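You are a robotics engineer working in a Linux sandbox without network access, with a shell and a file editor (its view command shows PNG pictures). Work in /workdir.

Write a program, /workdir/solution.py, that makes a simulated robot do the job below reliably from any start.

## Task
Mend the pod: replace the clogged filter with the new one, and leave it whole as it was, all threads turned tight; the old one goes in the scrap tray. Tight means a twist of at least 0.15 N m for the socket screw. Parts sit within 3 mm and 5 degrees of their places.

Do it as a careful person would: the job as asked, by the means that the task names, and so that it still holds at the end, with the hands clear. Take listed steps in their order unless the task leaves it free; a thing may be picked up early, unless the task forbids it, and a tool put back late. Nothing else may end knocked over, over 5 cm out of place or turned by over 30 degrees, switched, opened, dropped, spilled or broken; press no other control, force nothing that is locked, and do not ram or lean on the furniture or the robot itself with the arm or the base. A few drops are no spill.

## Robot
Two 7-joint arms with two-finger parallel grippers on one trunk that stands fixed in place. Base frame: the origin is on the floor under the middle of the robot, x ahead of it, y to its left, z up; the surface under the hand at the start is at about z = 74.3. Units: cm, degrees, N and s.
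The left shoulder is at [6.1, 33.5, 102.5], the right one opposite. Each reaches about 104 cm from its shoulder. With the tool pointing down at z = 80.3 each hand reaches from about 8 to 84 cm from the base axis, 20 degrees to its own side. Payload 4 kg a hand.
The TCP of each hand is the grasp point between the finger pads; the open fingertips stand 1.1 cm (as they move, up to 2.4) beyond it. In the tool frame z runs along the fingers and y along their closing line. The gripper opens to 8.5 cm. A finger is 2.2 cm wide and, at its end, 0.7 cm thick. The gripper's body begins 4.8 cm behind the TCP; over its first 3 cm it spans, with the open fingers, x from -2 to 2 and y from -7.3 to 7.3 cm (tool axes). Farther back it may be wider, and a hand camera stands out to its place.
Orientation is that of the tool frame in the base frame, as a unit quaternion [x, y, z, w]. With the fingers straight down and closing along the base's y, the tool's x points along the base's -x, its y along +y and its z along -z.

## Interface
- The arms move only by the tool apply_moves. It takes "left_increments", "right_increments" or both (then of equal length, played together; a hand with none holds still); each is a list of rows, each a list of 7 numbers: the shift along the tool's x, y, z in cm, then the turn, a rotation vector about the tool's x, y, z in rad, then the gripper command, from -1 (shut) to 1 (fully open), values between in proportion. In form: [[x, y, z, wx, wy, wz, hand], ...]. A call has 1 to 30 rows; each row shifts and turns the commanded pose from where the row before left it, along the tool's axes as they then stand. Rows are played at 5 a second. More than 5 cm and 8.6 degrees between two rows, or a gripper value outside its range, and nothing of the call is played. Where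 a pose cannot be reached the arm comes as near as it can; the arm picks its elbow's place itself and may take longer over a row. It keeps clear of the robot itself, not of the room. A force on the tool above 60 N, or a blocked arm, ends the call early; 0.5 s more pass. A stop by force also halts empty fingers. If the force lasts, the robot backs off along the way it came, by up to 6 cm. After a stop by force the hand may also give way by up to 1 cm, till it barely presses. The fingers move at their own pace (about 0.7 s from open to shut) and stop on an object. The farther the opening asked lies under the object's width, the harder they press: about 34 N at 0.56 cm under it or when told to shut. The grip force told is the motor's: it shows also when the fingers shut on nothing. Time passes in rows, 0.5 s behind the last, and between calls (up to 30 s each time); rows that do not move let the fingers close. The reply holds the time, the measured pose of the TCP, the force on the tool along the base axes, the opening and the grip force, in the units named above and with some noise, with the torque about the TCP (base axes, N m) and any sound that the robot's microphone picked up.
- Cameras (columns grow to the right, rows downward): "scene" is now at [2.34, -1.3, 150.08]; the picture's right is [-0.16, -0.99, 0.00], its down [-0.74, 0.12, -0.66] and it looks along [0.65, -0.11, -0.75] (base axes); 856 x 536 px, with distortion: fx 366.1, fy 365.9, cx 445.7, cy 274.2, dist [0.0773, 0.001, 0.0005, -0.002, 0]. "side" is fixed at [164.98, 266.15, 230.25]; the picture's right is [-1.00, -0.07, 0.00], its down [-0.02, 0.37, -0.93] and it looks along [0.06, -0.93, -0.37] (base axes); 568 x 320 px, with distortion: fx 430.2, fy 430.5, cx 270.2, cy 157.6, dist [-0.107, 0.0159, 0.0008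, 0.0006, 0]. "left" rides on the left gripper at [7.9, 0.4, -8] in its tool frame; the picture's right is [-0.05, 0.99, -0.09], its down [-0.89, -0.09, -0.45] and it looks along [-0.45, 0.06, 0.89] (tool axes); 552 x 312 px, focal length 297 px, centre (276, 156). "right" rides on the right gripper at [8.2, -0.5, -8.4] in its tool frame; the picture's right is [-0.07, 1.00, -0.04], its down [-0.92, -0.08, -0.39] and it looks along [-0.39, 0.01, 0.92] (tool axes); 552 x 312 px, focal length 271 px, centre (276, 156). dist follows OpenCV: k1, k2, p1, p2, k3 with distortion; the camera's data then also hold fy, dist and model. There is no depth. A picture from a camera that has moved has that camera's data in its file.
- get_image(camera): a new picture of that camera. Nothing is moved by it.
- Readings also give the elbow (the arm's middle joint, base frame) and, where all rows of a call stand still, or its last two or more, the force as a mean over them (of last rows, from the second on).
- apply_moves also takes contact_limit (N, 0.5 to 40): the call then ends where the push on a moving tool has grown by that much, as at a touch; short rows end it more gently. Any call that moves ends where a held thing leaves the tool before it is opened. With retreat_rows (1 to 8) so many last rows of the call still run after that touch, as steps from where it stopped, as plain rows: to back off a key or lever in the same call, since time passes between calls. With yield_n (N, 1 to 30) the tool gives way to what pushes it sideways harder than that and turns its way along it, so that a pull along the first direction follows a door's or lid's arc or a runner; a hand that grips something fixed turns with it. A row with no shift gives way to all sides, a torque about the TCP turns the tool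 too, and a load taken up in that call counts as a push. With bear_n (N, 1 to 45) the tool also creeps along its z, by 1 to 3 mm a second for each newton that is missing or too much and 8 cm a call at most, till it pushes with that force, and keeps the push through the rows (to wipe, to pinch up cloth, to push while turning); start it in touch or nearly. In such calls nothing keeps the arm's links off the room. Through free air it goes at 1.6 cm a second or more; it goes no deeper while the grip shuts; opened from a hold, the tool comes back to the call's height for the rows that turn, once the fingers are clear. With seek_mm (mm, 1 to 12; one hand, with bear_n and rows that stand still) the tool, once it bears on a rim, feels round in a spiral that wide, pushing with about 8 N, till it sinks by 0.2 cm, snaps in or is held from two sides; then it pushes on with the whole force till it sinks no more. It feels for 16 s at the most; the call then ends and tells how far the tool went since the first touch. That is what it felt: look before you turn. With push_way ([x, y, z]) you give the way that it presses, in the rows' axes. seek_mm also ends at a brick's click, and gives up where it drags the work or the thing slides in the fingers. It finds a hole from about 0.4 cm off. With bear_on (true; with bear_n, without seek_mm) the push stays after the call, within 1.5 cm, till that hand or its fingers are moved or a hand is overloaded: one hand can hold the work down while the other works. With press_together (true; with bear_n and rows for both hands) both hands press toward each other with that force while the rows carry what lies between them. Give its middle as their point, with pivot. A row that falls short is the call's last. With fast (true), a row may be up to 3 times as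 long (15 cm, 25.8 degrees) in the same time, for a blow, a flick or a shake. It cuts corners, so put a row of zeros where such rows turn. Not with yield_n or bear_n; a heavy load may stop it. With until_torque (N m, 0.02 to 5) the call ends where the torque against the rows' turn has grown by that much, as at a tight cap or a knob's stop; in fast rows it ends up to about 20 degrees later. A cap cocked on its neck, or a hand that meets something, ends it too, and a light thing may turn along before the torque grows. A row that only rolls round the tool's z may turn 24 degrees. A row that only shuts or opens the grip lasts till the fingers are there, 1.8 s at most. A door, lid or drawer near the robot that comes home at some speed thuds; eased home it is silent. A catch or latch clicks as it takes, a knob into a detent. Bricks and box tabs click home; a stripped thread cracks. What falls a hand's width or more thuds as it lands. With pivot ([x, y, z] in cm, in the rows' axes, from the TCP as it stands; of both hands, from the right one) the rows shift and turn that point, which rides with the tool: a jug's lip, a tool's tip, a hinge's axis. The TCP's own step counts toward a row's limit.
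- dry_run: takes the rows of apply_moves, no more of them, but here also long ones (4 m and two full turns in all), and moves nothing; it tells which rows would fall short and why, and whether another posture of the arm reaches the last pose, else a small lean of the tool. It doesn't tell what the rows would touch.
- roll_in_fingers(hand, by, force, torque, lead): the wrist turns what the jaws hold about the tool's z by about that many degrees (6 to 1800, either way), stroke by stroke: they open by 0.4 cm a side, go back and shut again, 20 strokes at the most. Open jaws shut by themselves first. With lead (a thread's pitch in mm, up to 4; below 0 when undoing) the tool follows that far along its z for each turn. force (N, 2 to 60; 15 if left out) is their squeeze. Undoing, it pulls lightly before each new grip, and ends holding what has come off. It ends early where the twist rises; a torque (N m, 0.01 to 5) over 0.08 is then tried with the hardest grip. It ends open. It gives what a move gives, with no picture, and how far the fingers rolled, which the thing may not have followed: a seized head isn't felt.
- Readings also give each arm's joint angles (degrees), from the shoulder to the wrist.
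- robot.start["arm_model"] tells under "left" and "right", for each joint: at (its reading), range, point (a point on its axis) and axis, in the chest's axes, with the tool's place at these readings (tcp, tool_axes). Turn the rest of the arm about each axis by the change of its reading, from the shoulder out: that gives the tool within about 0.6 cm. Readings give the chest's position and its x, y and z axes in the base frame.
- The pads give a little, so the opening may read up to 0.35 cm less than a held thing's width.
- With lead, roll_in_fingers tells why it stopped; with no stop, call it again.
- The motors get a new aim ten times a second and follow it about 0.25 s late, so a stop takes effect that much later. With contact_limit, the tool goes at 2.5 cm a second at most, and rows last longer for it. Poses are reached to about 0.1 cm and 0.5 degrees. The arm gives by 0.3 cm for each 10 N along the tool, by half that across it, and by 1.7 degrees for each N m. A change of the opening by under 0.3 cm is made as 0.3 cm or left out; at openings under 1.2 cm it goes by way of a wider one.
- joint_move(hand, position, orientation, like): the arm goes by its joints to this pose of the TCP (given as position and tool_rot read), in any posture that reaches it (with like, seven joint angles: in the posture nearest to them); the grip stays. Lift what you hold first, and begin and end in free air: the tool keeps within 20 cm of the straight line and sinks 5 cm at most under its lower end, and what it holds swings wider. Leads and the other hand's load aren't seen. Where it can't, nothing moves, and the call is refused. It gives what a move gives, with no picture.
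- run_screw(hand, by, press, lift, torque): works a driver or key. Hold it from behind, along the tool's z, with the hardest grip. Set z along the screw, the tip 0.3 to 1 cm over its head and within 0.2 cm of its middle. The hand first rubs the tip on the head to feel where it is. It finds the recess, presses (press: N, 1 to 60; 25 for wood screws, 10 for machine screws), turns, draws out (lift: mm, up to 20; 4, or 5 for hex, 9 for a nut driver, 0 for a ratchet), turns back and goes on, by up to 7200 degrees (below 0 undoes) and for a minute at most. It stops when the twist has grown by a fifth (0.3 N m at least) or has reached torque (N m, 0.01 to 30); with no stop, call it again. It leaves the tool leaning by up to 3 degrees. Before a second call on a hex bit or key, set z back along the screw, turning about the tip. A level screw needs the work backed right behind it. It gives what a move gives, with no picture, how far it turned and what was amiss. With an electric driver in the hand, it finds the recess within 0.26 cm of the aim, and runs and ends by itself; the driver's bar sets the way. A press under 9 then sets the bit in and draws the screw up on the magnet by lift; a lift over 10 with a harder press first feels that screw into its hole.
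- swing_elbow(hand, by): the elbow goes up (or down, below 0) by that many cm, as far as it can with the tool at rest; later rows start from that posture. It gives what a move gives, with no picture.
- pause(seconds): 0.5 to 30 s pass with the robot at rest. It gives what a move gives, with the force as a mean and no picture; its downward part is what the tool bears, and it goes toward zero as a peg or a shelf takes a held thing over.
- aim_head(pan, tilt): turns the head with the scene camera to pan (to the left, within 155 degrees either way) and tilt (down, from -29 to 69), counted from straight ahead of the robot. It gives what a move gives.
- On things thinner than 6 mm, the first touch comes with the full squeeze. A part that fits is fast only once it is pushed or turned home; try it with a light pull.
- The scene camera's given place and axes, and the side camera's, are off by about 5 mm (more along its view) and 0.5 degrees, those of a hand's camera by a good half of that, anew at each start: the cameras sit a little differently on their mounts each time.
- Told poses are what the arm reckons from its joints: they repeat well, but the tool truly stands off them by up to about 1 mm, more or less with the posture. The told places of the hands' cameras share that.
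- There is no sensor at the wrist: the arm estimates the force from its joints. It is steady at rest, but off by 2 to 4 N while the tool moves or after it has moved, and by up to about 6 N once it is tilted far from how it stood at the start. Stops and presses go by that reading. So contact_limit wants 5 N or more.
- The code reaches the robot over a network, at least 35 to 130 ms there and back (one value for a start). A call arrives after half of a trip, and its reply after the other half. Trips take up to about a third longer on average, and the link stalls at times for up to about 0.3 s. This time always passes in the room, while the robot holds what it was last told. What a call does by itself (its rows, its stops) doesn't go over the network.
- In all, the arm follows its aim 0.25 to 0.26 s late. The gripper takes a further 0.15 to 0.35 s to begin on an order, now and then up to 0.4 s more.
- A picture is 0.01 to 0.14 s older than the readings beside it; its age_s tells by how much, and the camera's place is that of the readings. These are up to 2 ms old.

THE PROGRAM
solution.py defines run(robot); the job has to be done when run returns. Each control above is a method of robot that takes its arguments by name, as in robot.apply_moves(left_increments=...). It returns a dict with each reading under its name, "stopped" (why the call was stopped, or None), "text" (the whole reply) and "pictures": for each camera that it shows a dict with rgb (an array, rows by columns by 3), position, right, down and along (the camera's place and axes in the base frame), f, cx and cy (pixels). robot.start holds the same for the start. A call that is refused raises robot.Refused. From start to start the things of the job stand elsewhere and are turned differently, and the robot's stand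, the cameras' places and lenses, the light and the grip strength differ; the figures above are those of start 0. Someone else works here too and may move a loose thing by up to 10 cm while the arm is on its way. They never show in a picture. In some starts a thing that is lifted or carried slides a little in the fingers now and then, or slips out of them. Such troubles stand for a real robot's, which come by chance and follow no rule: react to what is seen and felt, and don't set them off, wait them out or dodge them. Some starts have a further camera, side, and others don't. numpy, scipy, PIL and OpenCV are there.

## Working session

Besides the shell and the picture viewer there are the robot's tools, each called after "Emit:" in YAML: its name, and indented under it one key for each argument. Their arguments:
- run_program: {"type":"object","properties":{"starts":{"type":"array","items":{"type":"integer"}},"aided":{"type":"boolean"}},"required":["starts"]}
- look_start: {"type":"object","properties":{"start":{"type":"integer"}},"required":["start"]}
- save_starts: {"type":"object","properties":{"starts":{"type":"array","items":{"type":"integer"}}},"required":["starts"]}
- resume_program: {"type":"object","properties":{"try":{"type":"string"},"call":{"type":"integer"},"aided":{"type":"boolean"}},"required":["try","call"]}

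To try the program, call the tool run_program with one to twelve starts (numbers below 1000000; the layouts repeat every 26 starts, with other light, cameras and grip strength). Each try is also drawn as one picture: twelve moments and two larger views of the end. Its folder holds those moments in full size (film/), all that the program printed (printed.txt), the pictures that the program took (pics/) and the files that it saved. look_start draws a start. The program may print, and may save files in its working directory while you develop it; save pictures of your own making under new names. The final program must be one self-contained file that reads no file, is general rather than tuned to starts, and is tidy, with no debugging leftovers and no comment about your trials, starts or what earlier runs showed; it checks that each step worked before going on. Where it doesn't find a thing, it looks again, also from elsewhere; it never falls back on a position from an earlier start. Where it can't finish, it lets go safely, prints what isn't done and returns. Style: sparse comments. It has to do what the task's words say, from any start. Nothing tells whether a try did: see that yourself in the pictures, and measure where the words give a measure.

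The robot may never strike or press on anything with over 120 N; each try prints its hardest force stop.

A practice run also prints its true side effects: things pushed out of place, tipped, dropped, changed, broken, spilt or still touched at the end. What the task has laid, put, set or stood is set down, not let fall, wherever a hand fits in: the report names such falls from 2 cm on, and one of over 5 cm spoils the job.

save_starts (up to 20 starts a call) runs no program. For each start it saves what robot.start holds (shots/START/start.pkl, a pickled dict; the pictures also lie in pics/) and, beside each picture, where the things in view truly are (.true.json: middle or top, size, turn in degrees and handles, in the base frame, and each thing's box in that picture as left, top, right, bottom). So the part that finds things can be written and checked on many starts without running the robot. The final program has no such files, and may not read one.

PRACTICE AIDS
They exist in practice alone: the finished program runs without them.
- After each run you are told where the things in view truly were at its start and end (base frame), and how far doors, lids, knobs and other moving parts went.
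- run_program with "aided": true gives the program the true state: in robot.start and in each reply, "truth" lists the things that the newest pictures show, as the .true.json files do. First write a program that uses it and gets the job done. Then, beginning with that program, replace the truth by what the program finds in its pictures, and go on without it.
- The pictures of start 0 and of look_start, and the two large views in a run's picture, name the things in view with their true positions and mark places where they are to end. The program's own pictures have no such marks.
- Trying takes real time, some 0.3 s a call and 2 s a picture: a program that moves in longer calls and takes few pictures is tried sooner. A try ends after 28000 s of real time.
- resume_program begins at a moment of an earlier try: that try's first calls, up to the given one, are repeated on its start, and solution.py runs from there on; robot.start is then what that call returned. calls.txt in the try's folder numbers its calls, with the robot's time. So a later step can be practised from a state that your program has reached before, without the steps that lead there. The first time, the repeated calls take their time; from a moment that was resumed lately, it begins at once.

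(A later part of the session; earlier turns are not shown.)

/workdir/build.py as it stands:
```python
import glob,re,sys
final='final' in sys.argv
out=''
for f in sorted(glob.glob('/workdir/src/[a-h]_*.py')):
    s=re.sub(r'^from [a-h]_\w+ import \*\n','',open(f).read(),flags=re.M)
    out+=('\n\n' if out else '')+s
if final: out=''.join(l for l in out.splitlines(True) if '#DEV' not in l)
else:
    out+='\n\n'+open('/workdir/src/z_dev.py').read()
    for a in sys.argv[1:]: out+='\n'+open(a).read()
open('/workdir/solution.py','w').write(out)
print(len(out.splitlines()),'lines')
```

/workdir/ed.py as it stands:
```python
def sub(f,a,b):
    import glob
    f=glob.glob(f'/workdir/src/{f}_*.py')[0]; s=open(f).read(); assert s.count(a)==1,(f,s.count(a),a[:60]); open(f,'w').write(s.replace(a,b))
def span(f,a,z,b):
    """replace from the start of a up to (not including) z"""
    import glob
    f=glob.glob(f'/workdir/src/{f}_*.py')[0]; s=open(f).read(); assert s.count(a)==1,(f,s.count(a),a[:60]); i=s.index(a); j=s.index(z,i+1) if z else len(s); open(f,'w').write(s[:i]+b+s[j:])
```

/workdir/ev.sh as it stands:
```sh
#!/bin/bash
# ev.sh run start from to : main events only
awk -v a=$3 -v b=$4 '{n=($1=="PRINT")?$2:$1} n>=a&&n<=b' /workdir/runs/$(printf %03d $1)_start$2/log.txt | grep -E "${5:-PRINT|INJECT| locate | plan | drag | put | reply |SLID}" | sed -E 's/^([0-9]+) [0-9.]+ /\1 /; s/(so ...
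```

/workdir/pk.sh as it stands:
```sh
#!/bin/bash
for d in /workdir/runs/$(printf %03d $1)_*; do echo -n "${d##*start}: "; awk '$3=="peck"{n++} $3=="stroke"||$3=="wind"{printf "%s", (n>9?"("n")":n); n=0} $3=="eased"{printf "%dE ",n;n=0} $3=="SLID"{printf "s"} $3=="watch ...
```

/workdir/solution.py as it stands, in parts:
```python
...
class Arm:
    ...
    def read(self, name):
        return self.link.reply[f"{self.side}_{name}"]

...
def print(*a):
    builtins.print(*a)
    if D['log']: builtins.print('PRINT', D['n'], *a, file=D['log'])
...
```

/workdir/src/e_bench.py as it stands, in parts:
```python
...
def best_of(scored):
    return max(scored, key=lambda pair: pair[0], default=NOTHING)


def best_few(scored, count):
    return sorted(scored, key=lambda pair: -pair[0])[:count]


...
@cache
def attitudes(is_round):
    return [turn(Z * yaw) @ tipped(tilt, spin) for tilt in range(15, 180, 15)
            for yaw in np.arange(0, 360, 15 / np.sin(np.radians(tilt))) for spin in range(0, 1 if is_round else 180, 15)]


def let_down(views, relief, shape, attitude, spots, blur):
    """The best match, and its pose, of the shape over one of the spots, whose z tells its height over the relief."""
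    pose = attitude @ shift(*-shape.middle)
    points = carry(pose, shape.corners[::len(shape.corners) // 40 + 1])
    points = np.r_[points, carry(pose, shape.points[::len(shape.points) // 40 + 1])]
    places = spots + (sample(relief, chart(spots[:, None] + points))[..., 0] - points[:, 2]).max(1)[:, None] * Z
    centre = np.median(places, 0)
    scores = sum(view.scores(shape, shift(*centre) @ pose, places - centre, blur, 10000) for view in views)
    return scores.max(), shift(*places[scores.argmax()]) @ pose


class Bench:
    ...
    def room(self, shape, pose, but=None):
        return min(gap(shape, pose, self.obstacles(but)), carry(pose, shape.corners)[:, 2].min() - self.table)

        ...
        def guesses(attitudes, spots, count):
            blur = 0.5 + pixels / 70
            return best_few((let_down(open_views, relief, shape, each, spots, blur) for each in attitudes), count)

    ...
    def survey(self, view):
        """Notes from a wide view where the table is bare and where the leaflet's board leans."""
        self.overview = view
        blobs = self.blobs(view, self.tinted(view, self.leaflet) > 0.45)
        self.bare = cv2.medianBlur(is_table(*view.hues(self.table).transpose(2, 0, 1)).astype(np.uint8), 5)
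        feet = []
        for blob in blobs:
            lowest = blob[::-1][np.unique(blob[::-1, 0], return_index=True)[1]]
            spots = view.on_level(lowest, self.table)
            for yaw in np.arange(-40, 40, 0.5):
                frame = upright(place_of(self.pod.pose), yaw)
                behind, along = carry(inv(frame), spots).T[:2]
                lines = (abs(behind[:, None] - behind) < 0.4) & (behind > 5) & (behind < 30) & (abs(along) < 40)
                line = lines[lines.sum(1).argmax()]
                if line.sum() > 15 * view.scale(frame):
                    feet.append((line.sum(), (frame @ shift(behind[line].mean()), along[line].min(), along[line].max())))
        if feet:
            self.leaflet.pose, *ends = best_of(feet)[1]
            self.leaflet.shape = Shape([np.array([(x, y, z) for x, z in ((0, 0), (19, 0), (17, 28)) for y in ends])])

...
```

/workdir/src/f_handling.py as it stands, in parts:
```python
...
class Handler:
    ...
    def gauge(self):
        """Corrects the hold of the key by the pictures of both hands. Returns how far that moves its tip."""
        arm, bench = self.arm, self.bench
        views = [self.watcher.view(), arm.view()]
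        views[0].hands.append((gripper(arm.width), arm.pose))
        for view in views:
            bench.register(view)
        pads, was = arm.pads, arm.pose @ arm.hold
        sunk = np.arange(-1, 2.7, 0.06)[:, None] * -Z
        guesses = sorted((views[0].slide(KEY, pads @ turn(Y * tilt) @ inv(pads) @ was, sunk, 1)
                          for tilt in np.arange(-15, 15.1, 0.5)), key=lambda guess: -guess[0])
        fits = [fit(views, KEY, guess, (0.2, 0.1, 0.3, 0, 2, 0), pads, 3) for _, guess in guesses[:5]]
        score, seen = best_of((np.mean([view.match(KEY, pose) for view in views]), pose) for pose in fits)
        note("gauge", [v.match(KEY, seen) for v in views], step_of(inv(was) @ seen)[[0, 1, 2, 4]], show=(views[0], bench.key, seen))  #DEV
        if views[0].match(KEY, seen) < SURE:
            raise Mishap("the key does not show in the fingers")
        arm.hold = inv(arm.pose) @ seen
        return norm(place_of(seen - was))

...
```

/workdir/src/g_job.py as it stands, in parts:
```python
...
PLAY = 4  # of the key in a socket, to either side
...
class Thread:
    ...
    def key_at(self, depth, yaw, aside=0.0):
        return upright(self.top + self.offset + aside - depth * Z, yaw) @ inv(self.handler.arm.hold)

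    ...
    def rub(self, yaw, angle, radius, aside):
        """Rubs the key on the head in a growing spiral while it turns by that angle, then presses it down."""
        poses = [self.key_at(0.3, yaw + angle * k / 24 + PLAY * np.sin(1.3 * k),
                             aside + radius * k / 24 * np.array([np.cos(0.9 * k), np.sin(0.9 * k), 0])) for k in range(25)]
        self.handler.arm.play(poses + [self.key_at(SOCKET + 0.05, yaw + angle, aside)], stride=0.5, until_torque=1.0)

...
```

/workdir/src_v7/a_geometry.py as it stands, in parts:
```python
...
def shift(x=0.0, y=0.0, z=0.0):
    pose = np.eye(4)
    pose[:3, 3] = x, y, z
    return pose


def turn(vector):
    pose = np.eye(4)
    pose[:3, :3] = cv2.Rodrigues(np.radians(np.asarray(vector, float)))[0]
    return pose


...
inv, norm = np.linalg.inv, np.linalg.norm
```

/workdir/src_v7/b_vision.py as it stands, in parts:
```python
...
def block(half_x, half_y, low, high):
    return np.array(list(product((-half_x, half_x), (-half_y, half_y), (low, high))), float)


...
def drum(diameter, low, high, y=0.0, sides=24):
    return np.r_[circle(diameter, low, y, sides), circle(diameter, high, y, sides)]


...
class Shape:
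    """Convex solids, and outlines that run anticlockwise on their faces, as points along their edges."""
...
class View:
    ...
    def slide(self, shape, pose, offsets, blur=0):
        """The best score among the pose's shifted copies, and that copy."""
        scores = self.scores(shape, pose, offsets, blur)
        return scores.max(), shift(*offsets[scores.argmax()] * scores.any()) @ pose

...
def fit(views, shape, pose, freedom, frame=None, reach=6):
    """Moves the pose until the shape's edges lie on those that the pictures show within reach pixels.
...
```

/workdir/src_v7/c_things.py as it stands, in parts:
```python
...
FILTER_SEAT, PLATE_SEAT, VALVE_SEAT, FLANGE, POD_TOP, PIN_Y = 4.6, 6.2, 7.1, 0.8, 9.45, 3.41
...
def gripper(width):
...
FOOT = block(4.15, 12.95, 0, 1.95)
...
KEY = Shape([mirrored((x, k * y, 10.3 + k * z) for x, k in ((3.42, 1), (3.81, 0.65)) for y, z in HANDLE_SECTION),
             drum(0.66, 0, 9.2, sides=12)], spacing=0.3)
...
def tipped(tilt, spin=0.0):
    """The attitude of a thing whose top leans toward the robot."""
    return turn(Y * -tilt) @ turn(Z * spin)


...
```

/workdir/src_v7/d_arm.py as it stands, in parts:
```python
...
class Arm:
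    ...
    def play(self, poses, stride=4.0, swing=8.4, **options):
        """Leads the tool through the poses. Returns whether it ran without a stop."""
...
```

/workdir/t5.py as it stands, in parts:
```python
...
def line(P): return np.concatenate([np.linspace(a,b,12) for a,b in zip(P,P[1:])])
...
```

Emit:
run_program:
  starts: [78,79,80,81,82,83,84,85,86,87,88,89]
  aided: true

```text
start 78: the program ran to its end; ended at 1635 s after 1231 calls; force stops 0; side effects: none; picture: runs/038_start78/film.png
truly, at the start (base frame, cm): new filter middle [67.8, -27.2, 75.8], turned -43.0 degrees; suction plate middle [69.9, -2.7, 82.1], turned -100.0 degrees; socket screw middle [71.0, 3.5, 81.0], turned -100.0 degrees; socket screw middle [68.8, -8.9, 81.0], turned -100.0 degrees; scrap tray top [58.6, -19.1, 74.7], turned 148.0 degrees; scrap tray middle [58.6, -19.1, 75.7], turned 148.0 degrees; tee handle hex key middle [74.6, 27.4, 80.6], turned -100.0 degrees
truly, at the end (base frame, cm): suction plate middle [69.9, -2.7, 82.1], turned -100.0 degrees; socket screw middle [71.0, 3.5, 81.0], turned -53.0 degrees; socket screw middle [68.8, -8.9, 81.0], turned -70.0 degrees; clogged filter middle [58.7, -19.0, 76.2], turned -122.0 degrees; scrap tray top [58.6, -19.1, 74.7], turned 148.0 degrees
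Trying again: the key has shifted in the fingers.
Trying again: the key has shifted in the fingers.
The pod is mended.
t 1634.7 calls 1231 cpu 72

start 79: the program ran to its end; ended at 1183 s after 795 calls; force stops 0; side effects: none; picture: runs/038_start79/film.png
truly, at the start (base frame, cm): new filter middle [59.8, 8.7, 75.5], turned -35.0 degrees; touch valve middle [67.3, 20.2, 82.5], turned -82.0 degrees; suction plate middle [67.3, 20.2, 81.9], turned -82.0 degrees; socket screw middle [66.5, 26.5, 80.8], turned -82.0 degrees; socket screw middle [68.2, 14.0, 80.8], turned -82.0 degrees; scrap tray top [65.8, -14.7, 74.4], turned -69.0 degrees; tee handle hex key middle [62.6, 50.4, 80.3], turned -82.0 degrees; scrap tray middle [65.8, -14.7, 75.6], turned -69.0 degrees
truly, at the end (base frame, cm): new filter middle [67.4, 20.2, 80.1], turned -58.0 degrees; suction plate middle [67.3, 20.2, 81.9], turned -82.0 degrees; socket screw middle [66.5, 26.5, 80.8], turned 171.0 degrees; socket screw middle [68.2, 14.0, 80.8], turned -82.0 degrees; clogged filter middle [65.8, -14.7, 75.9], turned -69.0 degrees; scrap tray top [65.8, -14.7, 74.4], turned -69.0 degrees; tee handle hex key middle [62.5, 50.4, 80.3], turned -82.0 degrees
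Trying again: the touch valve is not where it should be.
The pod is mended.
t 1182.7 calls 795 cpu 54

start 80: the program ran to its end; ended at 1138 s after 763 calls; force stops 0; side effects: none; picture: runs/038_start80/film.png
truly, at the start (base frame, cm): new filter middle [79.1, -7.3, 76.2], turned 169.0 degrees; suction plate middle [68.0, 16.4, 82.5], turned -75.0 degrees; socket screw middle [66.4, 22.5, 81.4], turned -75.0 degrees; socket screw middle [69.6, 10.3, 81.4], turned -75.0 degrees; scrap tray top [68.5, -17.6, 75.1], turned -71.0 degrees; tee handle hex key middle [59.8, 45.8, 81.0], turned -75.0 degrees; scrap tray middle [68.5, -17.6, 76.2], turned -71.0 degrees
truly, at the end (base frame, cm): suction plate middle [68.0, 16.4, 82.5], turned -75.0 degrees; socket screw middle [66.4, 22.5, 81.4], turned 3.0 degrees; socket screw middle [69.6, 10.3, 81.4], turned -55.0 degrees; clogged filter middle [68.5, -17.6, 76.6], turned -103.0 degrees; scrap tray top [68.5, -17.6, 75.1], turned -71.0 degrees; tee handle hex key middle [59.7, 45.8, 81.0], turned -75.0 degrees
The pod is mended.
t 1137.6 calls 763 cpu 45

start 81: the program ran to its end; ended at 1070 s after 770 calls; force stops 0; side effects: none; picture: runs/038_start81/film.png
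truly, at the start (base frame, cm): new filter middle [69.1, -10.5, 75.7], turned -29.0 degrees; suction plate middle [66.4, 15.2, 82.1], turned -82.0 degrees; socket screw middle [65.6, 21.4, 81.0], turned -82.0 degrees; socket screw middle [67.2, 8.9, 81.0], turned -82.0 degrees; scrap tray top [56.5, -6.4, 74.6], turned -88.0 degrees; tee handle hex key middle [61.9, 45.3, 80.5], turned -82.0 degrees; scrap tray middle [56.5, -6.4, 75.7], turned -88.0 degrees
truly, at the end (base frame, cm): new filter middle [66.4, 15.1, 80.3], turned -52.0 degrees; suction plate middle [66.4, 15.2, 82.1], turned -83.0 degrees; socket screw middle [65.6, 21.4, 81.0], turned -54.0 degrees; socket screw middle [67.2, 8.9, 81.0], turned -77.0 degrees; clogged filter middle [56.6, -6.4, 76.1], turned -59.0 degrees; scrap tray top [56.5, -6.4, 74.6], turned -88.0 degrees; tee handle hex key middle [62.0, 45.3, 80.5], turned -82.0 degrees
The pod is mended.
t 1069.9 calls 770 cpu 48

start 82: the program ran to its end; ended at 1097 s after 775 calls; force stops 0; side effects: none; picture: runs/038_start82/film.png
truly, at the start (base frame, cm): new filter middle [53.7, 17.2, 75.6], turned 99.0 degrees; suction plate middle [67.8, 22.1, 81.9], turned -83.0 degrees; socket screw middle [67.0, 28.3, 80.8], turned -83.0 degrees; socket screw middle [68.6, 15.8, 80.8], turned -83.0 degrees; tee handle hex key middle [63.4, 52.3, 80.4], turned -83.0 degrees
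truly, at the end (base frame, cm): suction plate middle [67.8, 22.1, 81.9], turned -83.0 degrees; socket screw middle [68.6, 15.8, 80.8], turned -55.0 degrees; clogged filter middle [83.7, -0.2, 76.0], turned -128.0 degrees; scrap tray top [83.6, -0.2, 74.5], turned -8.0 degrees; tee handle hex key middle [63.4, 52.3, 80.4], turned -83.0 degrees
The pod is mended.
t 1096.8 calls 775 cpu 49

start 83: the program ran to its end; ended at 1167 s after 873 calls; force stops 0; side effects: none; picture: runs/038_start83/film.png
truly, at the start (base frame, cm): new filter middle [71.4, 29.8, 75.8], turned -138.0 degrees; touch valve middle [70.9, 13.7, 82.7], turned -80.0 degrees; suction plate middle [70.9, 13.7, 82.1], turned -80.0 degrees; socket screw middle [69.7, 19.9, 81.0], turned -80.0 degrees; socket screw middle [72.0, 7.5, 81.0], turned -80.0 degrees; scrap tray top [73.8, -19.4, 74.7], turned -95.0 degrees; scrap tray middle [73.8, -19.4, 75.8], turned -95.0 degrees; tee handle hex key middle [65.0, 43.6, 80.6], turned -80.0 degrees
truly, at the end (base frame, cm): suction plate middle [70.8, 13.7, 82.1], turned -80.0 degrees; socket screw middle [69.7, 19.9, 81.0], turned -40.0 degrees; socket screw middle [72.0, 7.5, 81.0], turned -92.0 degrees; clogged filter middle [73.7, -19.3, 76.2], turned -126.0 degrees; scrap tray top [73.8, -19.4, 74.7], turned -95.0 degrees; tee handle hex key middle [65.0, 43.5, 80.6], turned -80.0 degrees
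The pod is mended.
t 1166.5 calls 873 cpu 54

start 84: the program ran to its end; ended at 1284 s after 880 calls; force stops 0; side effects: none; picture: runs/038_start84/film.png
truly, at the start (base frame, cm): new filter middle [56.8, -0.8, 74.6], turned -176.0 degrees; touch valve middle [68.1, 23.9, 81.6], turned -87.0 degrees; suction plate middle [68.1, 23.9, 81.0], turned -87.0 degrees; socket screw middle [67.8, 30.2, 79.9], turned -87.0 degrees; socket screw middle [68.5, 17.6, 79.9], turned -87.0 degrees; scrap tray top [73.4, 2.1, 73.5], turned -81.0 degrees; tee handle hex key middle [65.9, 54.3, 79.4], turned -87.0 degrees; scrap tray middle [73.4, 2.1, 74.6], turned -81.0 degrees
truly, at the end (base frame, cm): new filter middle [68.2, 23.9, 79.2], turned 157.0 degrees; suction plate middle [68.1, 23.9, 81.0], turned -87.0 degrees; socket screw middle [67.8, 30.2, 79.9], turned 136.0 degrees; socket screw middle [68.5, 17.6, 79.9], turned -53.0 degrees; clogged filter middle [73.6, 2.0, 75.0], turned -51.0 degrees; scrap tray top [73.4, 2.1, 73.5], turned -81.0 degrees; tee handle hex key middle [65.9, 54.4, 79.4], turned -87.0 degrees
Trying again: the key has shifted in the fingers.
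Trying again: the key has shifted in the fingers.
The pod is mended.
t 1284.3 calls 880 cpu 50

start 85: the program ran to its end; ended at 1159 s after 778 calls; force stops 0; side effects: none; picture: runs/038_start85/film.png
truly, at the start (base frame, cm): new filter middle [71.7, 27.9, 75.1], turned 160.0 degrees; suction plate middle [66.9, 15.1, 81.4], turned -80.0 degrees; socket screw middle [65.8, 21.3, 80.3], turned -80.0 degrees; socket screw middle [68.0, 8.9, 80.3], turned -80.0 degrees; scrap tray top [69.9, -20.4, 74.0], turned -106.0 degrees; tee handle hex key middle [61.1, 45.1, 79.9], turned -80.0 degrees; scrap tray middle [69.9, -20.4, 75.1], turned -106.0 degrees
truly, at the end (base frame, cm): new filter middle [67.0, 15.1, 79.7], turned 112.0 degrees; suction plate middle [66.9, 15.1, 81.4], turned -80.0 degrees; socket screw middle [65.8, 21.3, 80.3], turned -23.0 degrees; socket screw middle [68.0, 8.9, 80.3], turned -61.0 degrees; clogged filter middle [69.9, -20.4, 75.5], turned -107.0 degrees; scrap tray top [69.9, -20.4, 74.0], turned -106.0 degrees; tee handle hex key middle [61.1, 45.1, 79.9], turned -80.0 degrees
The pod is mended.
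t 1158.8 calls 778 cpu 53

start 86: the program ran to its end; ended at 1160 s after 837 calls; force stops 0; side effects: none; picture: runs/038_start86/film.png
truly, at the start (base frame, cm): new filter middle [53.4, 16.5, 76.0], turned 65.0 degrees; suction plate middle [66.6, 20.6, 82.4], turned -88.0 degrees; socket screw middle [66.4, 26.9, 81.3], turned -88.0 degrees; socket screw middle [66.9, 14.3, 81.3], turned -88.0 degrees; scrap tray top [65.3, -2.0, 75.0], turned 47.0 degrees; tee handle hex key middle [65.1, 51.1, 80.8], turned -88.0 degrees; scrap tray middle [65.3, -2.0, 76.1], turned 47.0 degrees
truly, at the end (base frame, cm): new filter middle [66.7, 20.6, 80.6], turned 35.0 degrees; suction plate middle [66.6, 20.6, 82.4], turned -88.0 degrees; socket screw middle [66.4, 26.9, 81.3], turned -29.0 degrees; socket screw middle [66.9, 14.3, 81.3], turned -54.0 degrees; clogged filter middle [65.3, -1.9, 76.5], turned -73.0 degrees; scrap tray top [65.4, -2.0, 75.0], turned 47.0 degrees; tee handle hex key middle [65.1, 51.1, 80.8], turned -88.0 degrees
Trying again: the key has shifted in the fingers.
The pod is mended.
t 1159.6 calls 837 cpu 50

start 87: the program ran to its end; ended at 1390 s after 1114 calls; force stops 0; side effects: none; picture: runs/038_start87/film.png
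truly, at the start (base frame, cm): new filter middle [75.4, 12.7, 75.4], turned 131.0 degrees; suction plate middle [68.4, -3.3, 81.7], turned -95.0 degrees; socket screw middle [68.9, 3.0, 80.6], turned -95.0 degrees; socket screw middle [67.9, -9.5, 80.6], turned -95.0 degrees; scrap tray top [68.3, -26.4, 74.3], turned -69.0 degrees; tee handle hex key middle [70.4, 27.2, 80.2], turned -95.0 degrees
truly, at the end (base frame, cm): new filter middle [68.5, -3.3, 80.0], turned 100.0 degrees; suction plate middle [68.4, -3.3, 81.7], turned -95.0 degrees; socket screw middle [68.9, 3.0, 80.6], turned -63.0 degrees; socket screw middle [67.9, -9.5, 80.6], turned -36.0 degrees; clogged filter middle [68.3, -26.4, 75.8], turned -159.0 degrees; scrap tray top [68.3, -26.4, 74.3], turned -69.0 degrees
The pod is mended.
t 1390.1 calls 1114 cpu 68

start 88: the program ran to its end; ended at 1674 s after 1339 calls; force stops 0; side effects: none; picture: runs/038_start88/film.png
truly, at the start (base frame, cm): new filter middle [64.3, 1.4, 75.6], turned 146.0 degrees; touch valve middle [70.6, -9.2, 82.5], turned -98.0 degrees; suction plate middle [70.6, -9.2, 81.9], turned -98.0 degrees; socket screw middle [71.5, -3.0, 80.8], turned -98.0 degrees; scrap tray top [58.1, -42.1, 74.5], turned -119.0 degrees; scrap tray middle [58.1, -42.1, 75.6], turned -119.0 degrees; tee handle hex key middle [74.6, 21.0, 80.4], turned -98.0 degrees
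truly, at the end (base frame, cm): new filter middle [70.6, -9.2, 80.2], turned 167.0 degrees; suction plate middle [70.6, -9.3, 81.9], turned -98.0 degrees; clogged filter middle [58.2, -42.1, 76.0], turned -148.0 degrees; scrap tray top [58.1, -42.1, 74.5], turned -119.0 degrees; scrap tray middle [58.1, -42.1, 75.6], turned -119.0 degrees
The pod is mended.
t 1673.6 calls 1339 cpu 78

start 89: the program ran to its end; ended at 1091 s after 784 calls; force stops 0; side effects: none; picture: runs/038_start89/film.png
truly, at the start (base frame, cm): new filter middle [76.3, 19.4, 75.8], turned -56.0 degrees; suction plate middle [70.0, 16.6, 82.2], turned -84.0 degrees; socket screw middle [69.4, 22.9, 81.1], turned -84.0 degrees; socket screw middle [70.6, 10.3, 81.1], turned -84.0 degrees; scrap tray top [67.3, -16.3, 74.7], turned -66.0 degrees; tee handle hex key middle [66.5, 46.9, 80.6], turned -84.0 degrees; scrap tray middle [67.3, -16.3, 75.8], turned -66.0 degrees
truly, at the end (base frame, cm): new filter middle [70.1, 16.5, 80.4], turned -104.0 degrees; suction plate middle [70.0, 16.6, 82.2], turned -85.0 degrees; socket screw middle [69.4, 22.9, 81.1], turned -12.0 degrees; socket screw middle [70.6, 10.3, 81.1], turned -63.0 degrees; clogged filter middle [67.3, -16.4, 76.2], turned -97.0 degrees; scrap tray top [67.3, -16.3, 74.7], turned -66.0 degrees; tee handle hex key middle [66.5, 46.9, 80.6], turned -84.0 degrees
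The pod is mended.
t 1091.2 calls 784 cpu 53
```

```bash
cd /workdir && cp -r src src_v7 && ./pk.sh 38 | cut -c1-260; ./ev.sh 38 79 0 9999 "PRINT| locate |valve"; grep -h " eased " runs/038*/log.txt | awk '{print $4,$5,$(NF-1),$NF}' | tr '\n' ';'
```

```text
78:  K79: w1111[!86]  w K78: w111111111 w11111111111111111111111111 w S46: S46: P47: V46: F45: F46: V45: P46:s S45: S46: K78: w1111111111111E  w1111[!915]  w K78: w1111111111111111111111E  w[!1228] [!1231] 
79:  K87: w2111111 w1111111 w S52: S50: P50: V42: F42: F41:[!335]  K41: P50: S42: S49: K87: w411111E  w1111111E  w[!794] [!795] 
80:  K53: w1111111 w1111111 w S30: S31: P31: V31: F31: F31: V31: P31: S32: S30: K53: w1111111E  w1111111E  w[!762] [!763] 
81:  K51: w1111111 w1111111 w S28: S29: P30: V26: F24: F25:r V23: P30: S28: S29: K51: w1111111E  w2111111E  w[!769] [!770] 
82:  K30: w1111111 w1111111 wr S16: S18: P17: V18: F18: F17: V17: P18: S17: S16: K30: w2111111E 0E  w1111111E  w[!772] [!775] 
83:  K65: w111111111 w1111111111111 w S39: S37: P39: V38: F38: F37: V41: P39: S37: S37: K65: w211111111E  w1111111111111E  w[!870] [!873] 
84:  K90: w211111[!106]  w K91: w1 w1111111 w S52: S53: P53: V44: F53: F52:r V44: P53: S54: S54: K91: w1111111E  w w111[!723]  w K91: w1111E  w[!879] [!880] 
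85:  K95: w2111111 w1111111 w S54: S55: P55: V46: F46: F46: V46: P55: S42: S49: K95: w1111111E  w2111111E  w[!777] [!778] 
86:  K96: w2121111 w1111111 w S58: S56: P57: V55: F56: F56: V55: P57: S54: S56: K96: w1111112E  w11111[!724]  w K97: w11E  w[!836] [!837] 
87:  K91: w1111111111111 w11111111111111111111111111 w S52: S53: P53: V45: F44: F43:r V45: P53: S54: S53: K92: w211111111111E  w1111111111111111111111111E  w[!1111] [!1114] 
88:  K45: w31111111111111111111111111 w11111111111111111111111111 wr S38:srr S32: P34: V26: F26: F25: V29: P35: S33: S33: K44: w11111111111111111111111111E  w411111111111111111111111E  wr[!1336] [!1339] 
89:  K42: w4111111 w1111111 w S23: S22:r P24: V23: F24: F24: V24: P25: S23: S22: K41: w1111111E  w311111E  w[!783] [!784] 
24 locate new filter 6227 0 [.59 .63 .73 .76] ERR [-.01 -.04 -.06] tilt .0/0 #7
262 STEP take off the valve
262 plan valve left [.00 -10] [.00 -11] [54 24 73] .00 .00 2.30
264 follow valve .81 [-.02 -.01 .00 .00 .00 .00] ERR [.03 .04 -.06] tilt .0/0 #46
267 follow valve .72 [-.03 -.04 .00 .00 .00 .00] ERR [-.01 .02 -.06] tilt .0/0 #47
277 put valve [.01 .05 .05]
281 follow valve .90 [-.04 .02 .00 .00 .00 .00] ERR [-.03 .04 -.06] tilt .0/0 #49
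333 STEP fit the valve
333 plan valve left [.00 -11] [.00 -10] [67 20 81] .00 .00 2.30
335 follow valve .01 [-1.93 1.18 .00 .00 .00 .00] ERR [3.63 -6.14 -.06] tilt .0/0 #59
PRINT 335 touch valve is not where it should be.
342 loc valve .82 ERR [-.03 .08 -.06] tilt .0/0 #60
342 plan valve left [.00 1.24] [.00 -10] [67 20 81] .00 .00 2.30
344 follow valve .90 [-.06 -.07 .00 .00 .00 .00] ERR [-.08 .01 -.06] tilt .0/0 #61
347 follow valve .78 [-.01 .01 .00 .00 .00 .00] ERR [-.09 .01 -.06] tilt .0/0 #62
358 put valve [-.03 -.04 -.04]
362 follow valve .91 [.05 -.05 .00 .00 .00 .00] ERR [-.02 -.02 -.06] tilt .0/0 #64
365 follow valve .81 [.00 -.03 .00 .00 .00 .00] ERR [-.03 -.05 -.06] tilt .0/0 #65
PRINT 794 The pod is mended.
PRINT 795 t 1182 calls 795 cpu 54
0.56 -0.13 0.47 -0.18;0.84 -0.21 0.55 -0.09;0.78 0.04 0.62 0.22;0.76 0.07 0.50 -0.12;0.73 0.09 0.48 -0.08;0.67 0.26 0.57 -0.04;0.53 -0.08 0.53 -0.04;0.64 -0.20 0.50 0.09;0.62 0.28 0.54 0.09;0.72 0.06 0.55 0.04;0.81 0.21 0.53 -0.04;1.02 0.17 0.53 0.08;0.80 0.12 0.46 -0.12;0.59 -0.25 0.50 -0.04;0.65 -0.14 0.45 -0.04;1.04 0.23 0.52 0.04;0.78 0.20 0.55 0.13;0.60 0.08 0.47 0.00;0.66 -0.04 0.53 -0.04;0.47 -0.20 0.50 0.16;0.38 -0.20 0.52 0.01;0.91 0.28 0.37 -0.04;1.09 0.24 0.62 0.24;0.85 0.08 0.52 0.04;0.72 -0.09 0.55 0.27;
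```

View /workdir/runs/038_start79/film.png

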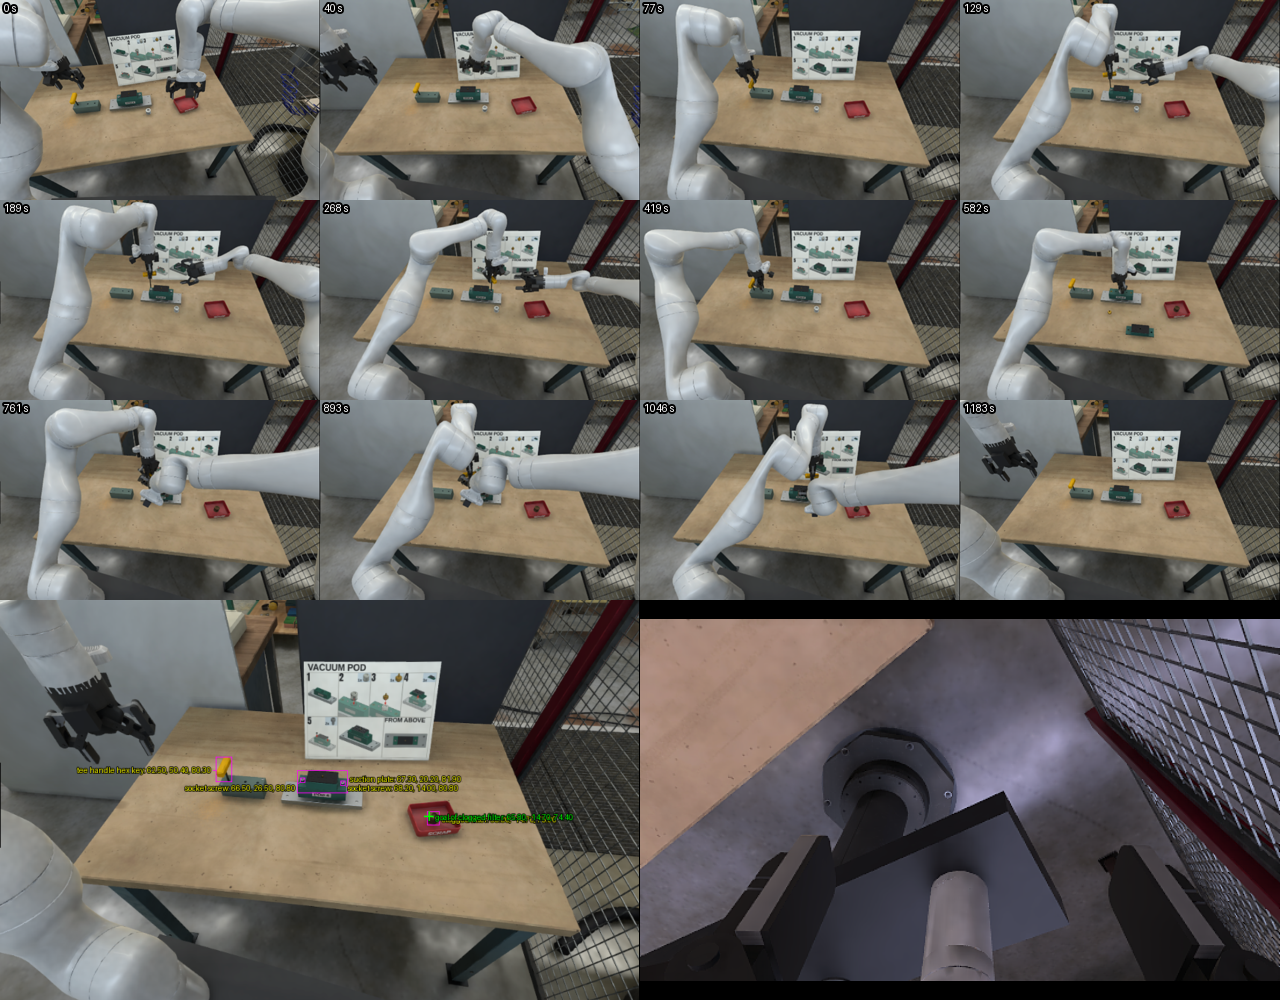

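```bash
cd /workdir && python3 build.py final && cp solution.py /tmp/final.py && python3 build.py >/dev/null; awk 'length>120{print NR": "length": "$0}' /tmp/final.py; python3 - <<'E'
import ast,re,collections
s=open('/tmp/final.py').read(); t=ast.parse(s)
names=collections.Counter(re.findall(r'[A-Za-z_]\w*',re.sub(r'""".*?"""|#.*?\n','\n',s,flags=re.S)))
defs=set()
for n in ast.walk(t):
    if isinstance(n,(ast.FunctionDef,ast.ClassDef)): defs.add(n.name)
    if isinstance(n,ast.Name) and isinstance(n.ctx,ast.Store): defs.add(n.id)
    if isinstance(n,ast.Attribute) and isinstance(n.ctx,ast.Store): defs.add(n.attr)
    if isinstance(n,ast.alias): defs.add(n.asname or n.name)
print('once:',[d for d in defs if names[d]<2])
for f in ast.walk(t):
    if isinstance(f,ast.FunctionDef):
        st={n.id for n in ast.walk(f) if isinstance(n,ast.Name) and isinstance(n.ctx,ast.Store)}|{a.arg for a in f.args.args}
        ld={n.id for n in ast.walk(f) if isinstance(n,ast.Name) and isinstance(n.ctx,ast.Load)}
        if st-ld-{'_','self'}: print(f.name,st-ld-{'_','self'})
import builtins
ld={n.id for n in ast.walk(t) if isinstance(n,ast.Name) and isinstance(n.ctx,ast.Load)}
args={a.arg for a in ast.walk(t) if isinstance(a,ast.arg)}
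print('undefined:',ld-defs-args-set(dir(builtins)))
E
```

```text
1884 lines
125: 121:         """The points of the other shape, at that pose in this one's frame, that are near, and about how far they are."""
375: 122: BODY = Shape([block(2.59, 7.61, 1.95, PLATE_SEAT), FOOT] + [drum(0.58, PLATE_SEAT, 7.35, y, 12) for y in (-PIN_Y, PIN_Y)],
787: 121:             for yaw in np.arange(0, 360, 15 / np.sin(np.radians(tilt))) for spin in range(0, 1 if is_round else 180, 15)]
842: 121:         """Shifts the view's camera so that the closed pod or the rack, whichever is under the key, shows where it is."""
1029: 121:                     feet.append((line.sum(), (frame @ shift(behind[line].mean()), along[line].min(), along[line].max())))
1377: 122:             return np.inf if any(self.bench.room(gripper(0.0), pose) < 0.1 for pose in np.linspace(*stroke[1:], 6)) else 0
1619: 123:                              aside + radius * k / 24 * np.array([np.cos(0.9 * k), np.sin(0.9 * k), 0])) for k in range(25)]
once: ['run']
green {'blue', 'light'}
grey_green {'blue'}
scarlet {'light'}
yellow {'light', 'red'}
brown {'light'}
steel {'light'}
gauge {'score'}
undefined: {'reason', 'mishap'}
```

```bash
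cd /workdir && python3 - <<'E'
from ed import *
sub('b','"""The points of the other shape, at that pose in this one\'s frame, that are near, and about how far they are."""','"""The near points of the other shape, at that pose in this one\'s frame, and about how far off they are."""')
sub('c','''BODY = Shape([block(2.59, 7.61, 1.95, PLATE_SEAT), FOOT] + [drum(0.58, PLATE_SEAT, 7.35, y, 12) for y in (-PIN_Y, PIN_Y)],
''','''PINS = [drum(0.58, PLATE_SEAT, 7.35, y, 12) for y in (-PIN_Y, PIN_Y)]
BODY = Shape([block(2.59, 7.61, 1.95, PLATE_SEAT), FOOT, *PINS],
''')
span('e','def attitudes(is_round):','def let_down','''def attitudes(is_round):
    spins = [0] if is_round else range(0, 180, 15)
    return [turn(Z * yaw) @ tipped(tilt, spin) for tilt in range(15, 180, 15)
            for yaw in np.arange(0, 360, 15 / np.sin(np.radians(tilt))) for spin in spins]


''')
sub('e','"""Shifts the view\'s camera so that the closed pod or the rack, whichever is under the key, shows where it is."""','"""Shifts the view\'s camera so that the pod or the rack, whichever is under the key, shows where it is."""')
sub('e','''                    feet.append((line.sum(), (frame @ shift(behind[line].mean()), along[line].min(), along[line].max())))
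''','''                    ends = along[line].min(), along[line].max()
                    feet.append((line.sum(), (frame @ shift(behind[line].mean()), ends)))
''')
sub('e','self.leaflet.pose, *ends = best_of(feet)[1]','self.leaflet.pose, ends = best_of(feet)[1]')
sub('f','''            return np.inf if any(self.bench.room(gripper(0.0), pose) < 0.1 for pose in np.linspace(*stroke[1:], 6)) else 0
''','''            is_free = all(self.bench.room(gripper(0.0), pose) > 0.1 for pose in np.linspace(*stroke[1:], 6))
            return 0 if is_free else np.inf
''')
sub('f','score, seen = best_of((np.mean(','_, seen = best_of((np.mean(')
sub('f','''        guesses = sorted((views[0].slide(KEY, pads @ turn(Y * tilt) @ inv(pads) @ was, sunk, 1)
                          for tilt in np.arange(-15, 15.1, 0.5)), key=lambda guess: -guess[0])
        fits = [fit(views, KEY, guess, (0.2, 0.1, 0.3, 0, 2, 0), pads, 3) for _, guess in guesses[:5]]
''','''        guesses = best_few((views[0].slide(KEY, pads @ turn(Y * tilt) @ inv(pads) @ was, sunk, 1)
                            for tilt in np.arange(-15, 15.1, 0.5)), 5)
        fits = [fit(views, KEY, guess, (0.2, 0.1, 0.3, 0, 2, 0), pads, 3) for _, guess in guesses]
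''')
span('g','        poses = [self.key_at(0.3, yaw + angle','        self.handler.arm.play(poses +','''        spiral = [radius * k / 24 * np.array([np.cos(0.9 * k), np.sin(0.9 * k), 0]) for k in range(25)]
        poses = [self.key_at(0.3, yaw + angle * k / 24 + PLAY * np.sin(1.3 * k), aside + offset)
                 for k, offset in enumerate(spiral)]
''')
E
python3 build.py
```

```text
1976 lines
```

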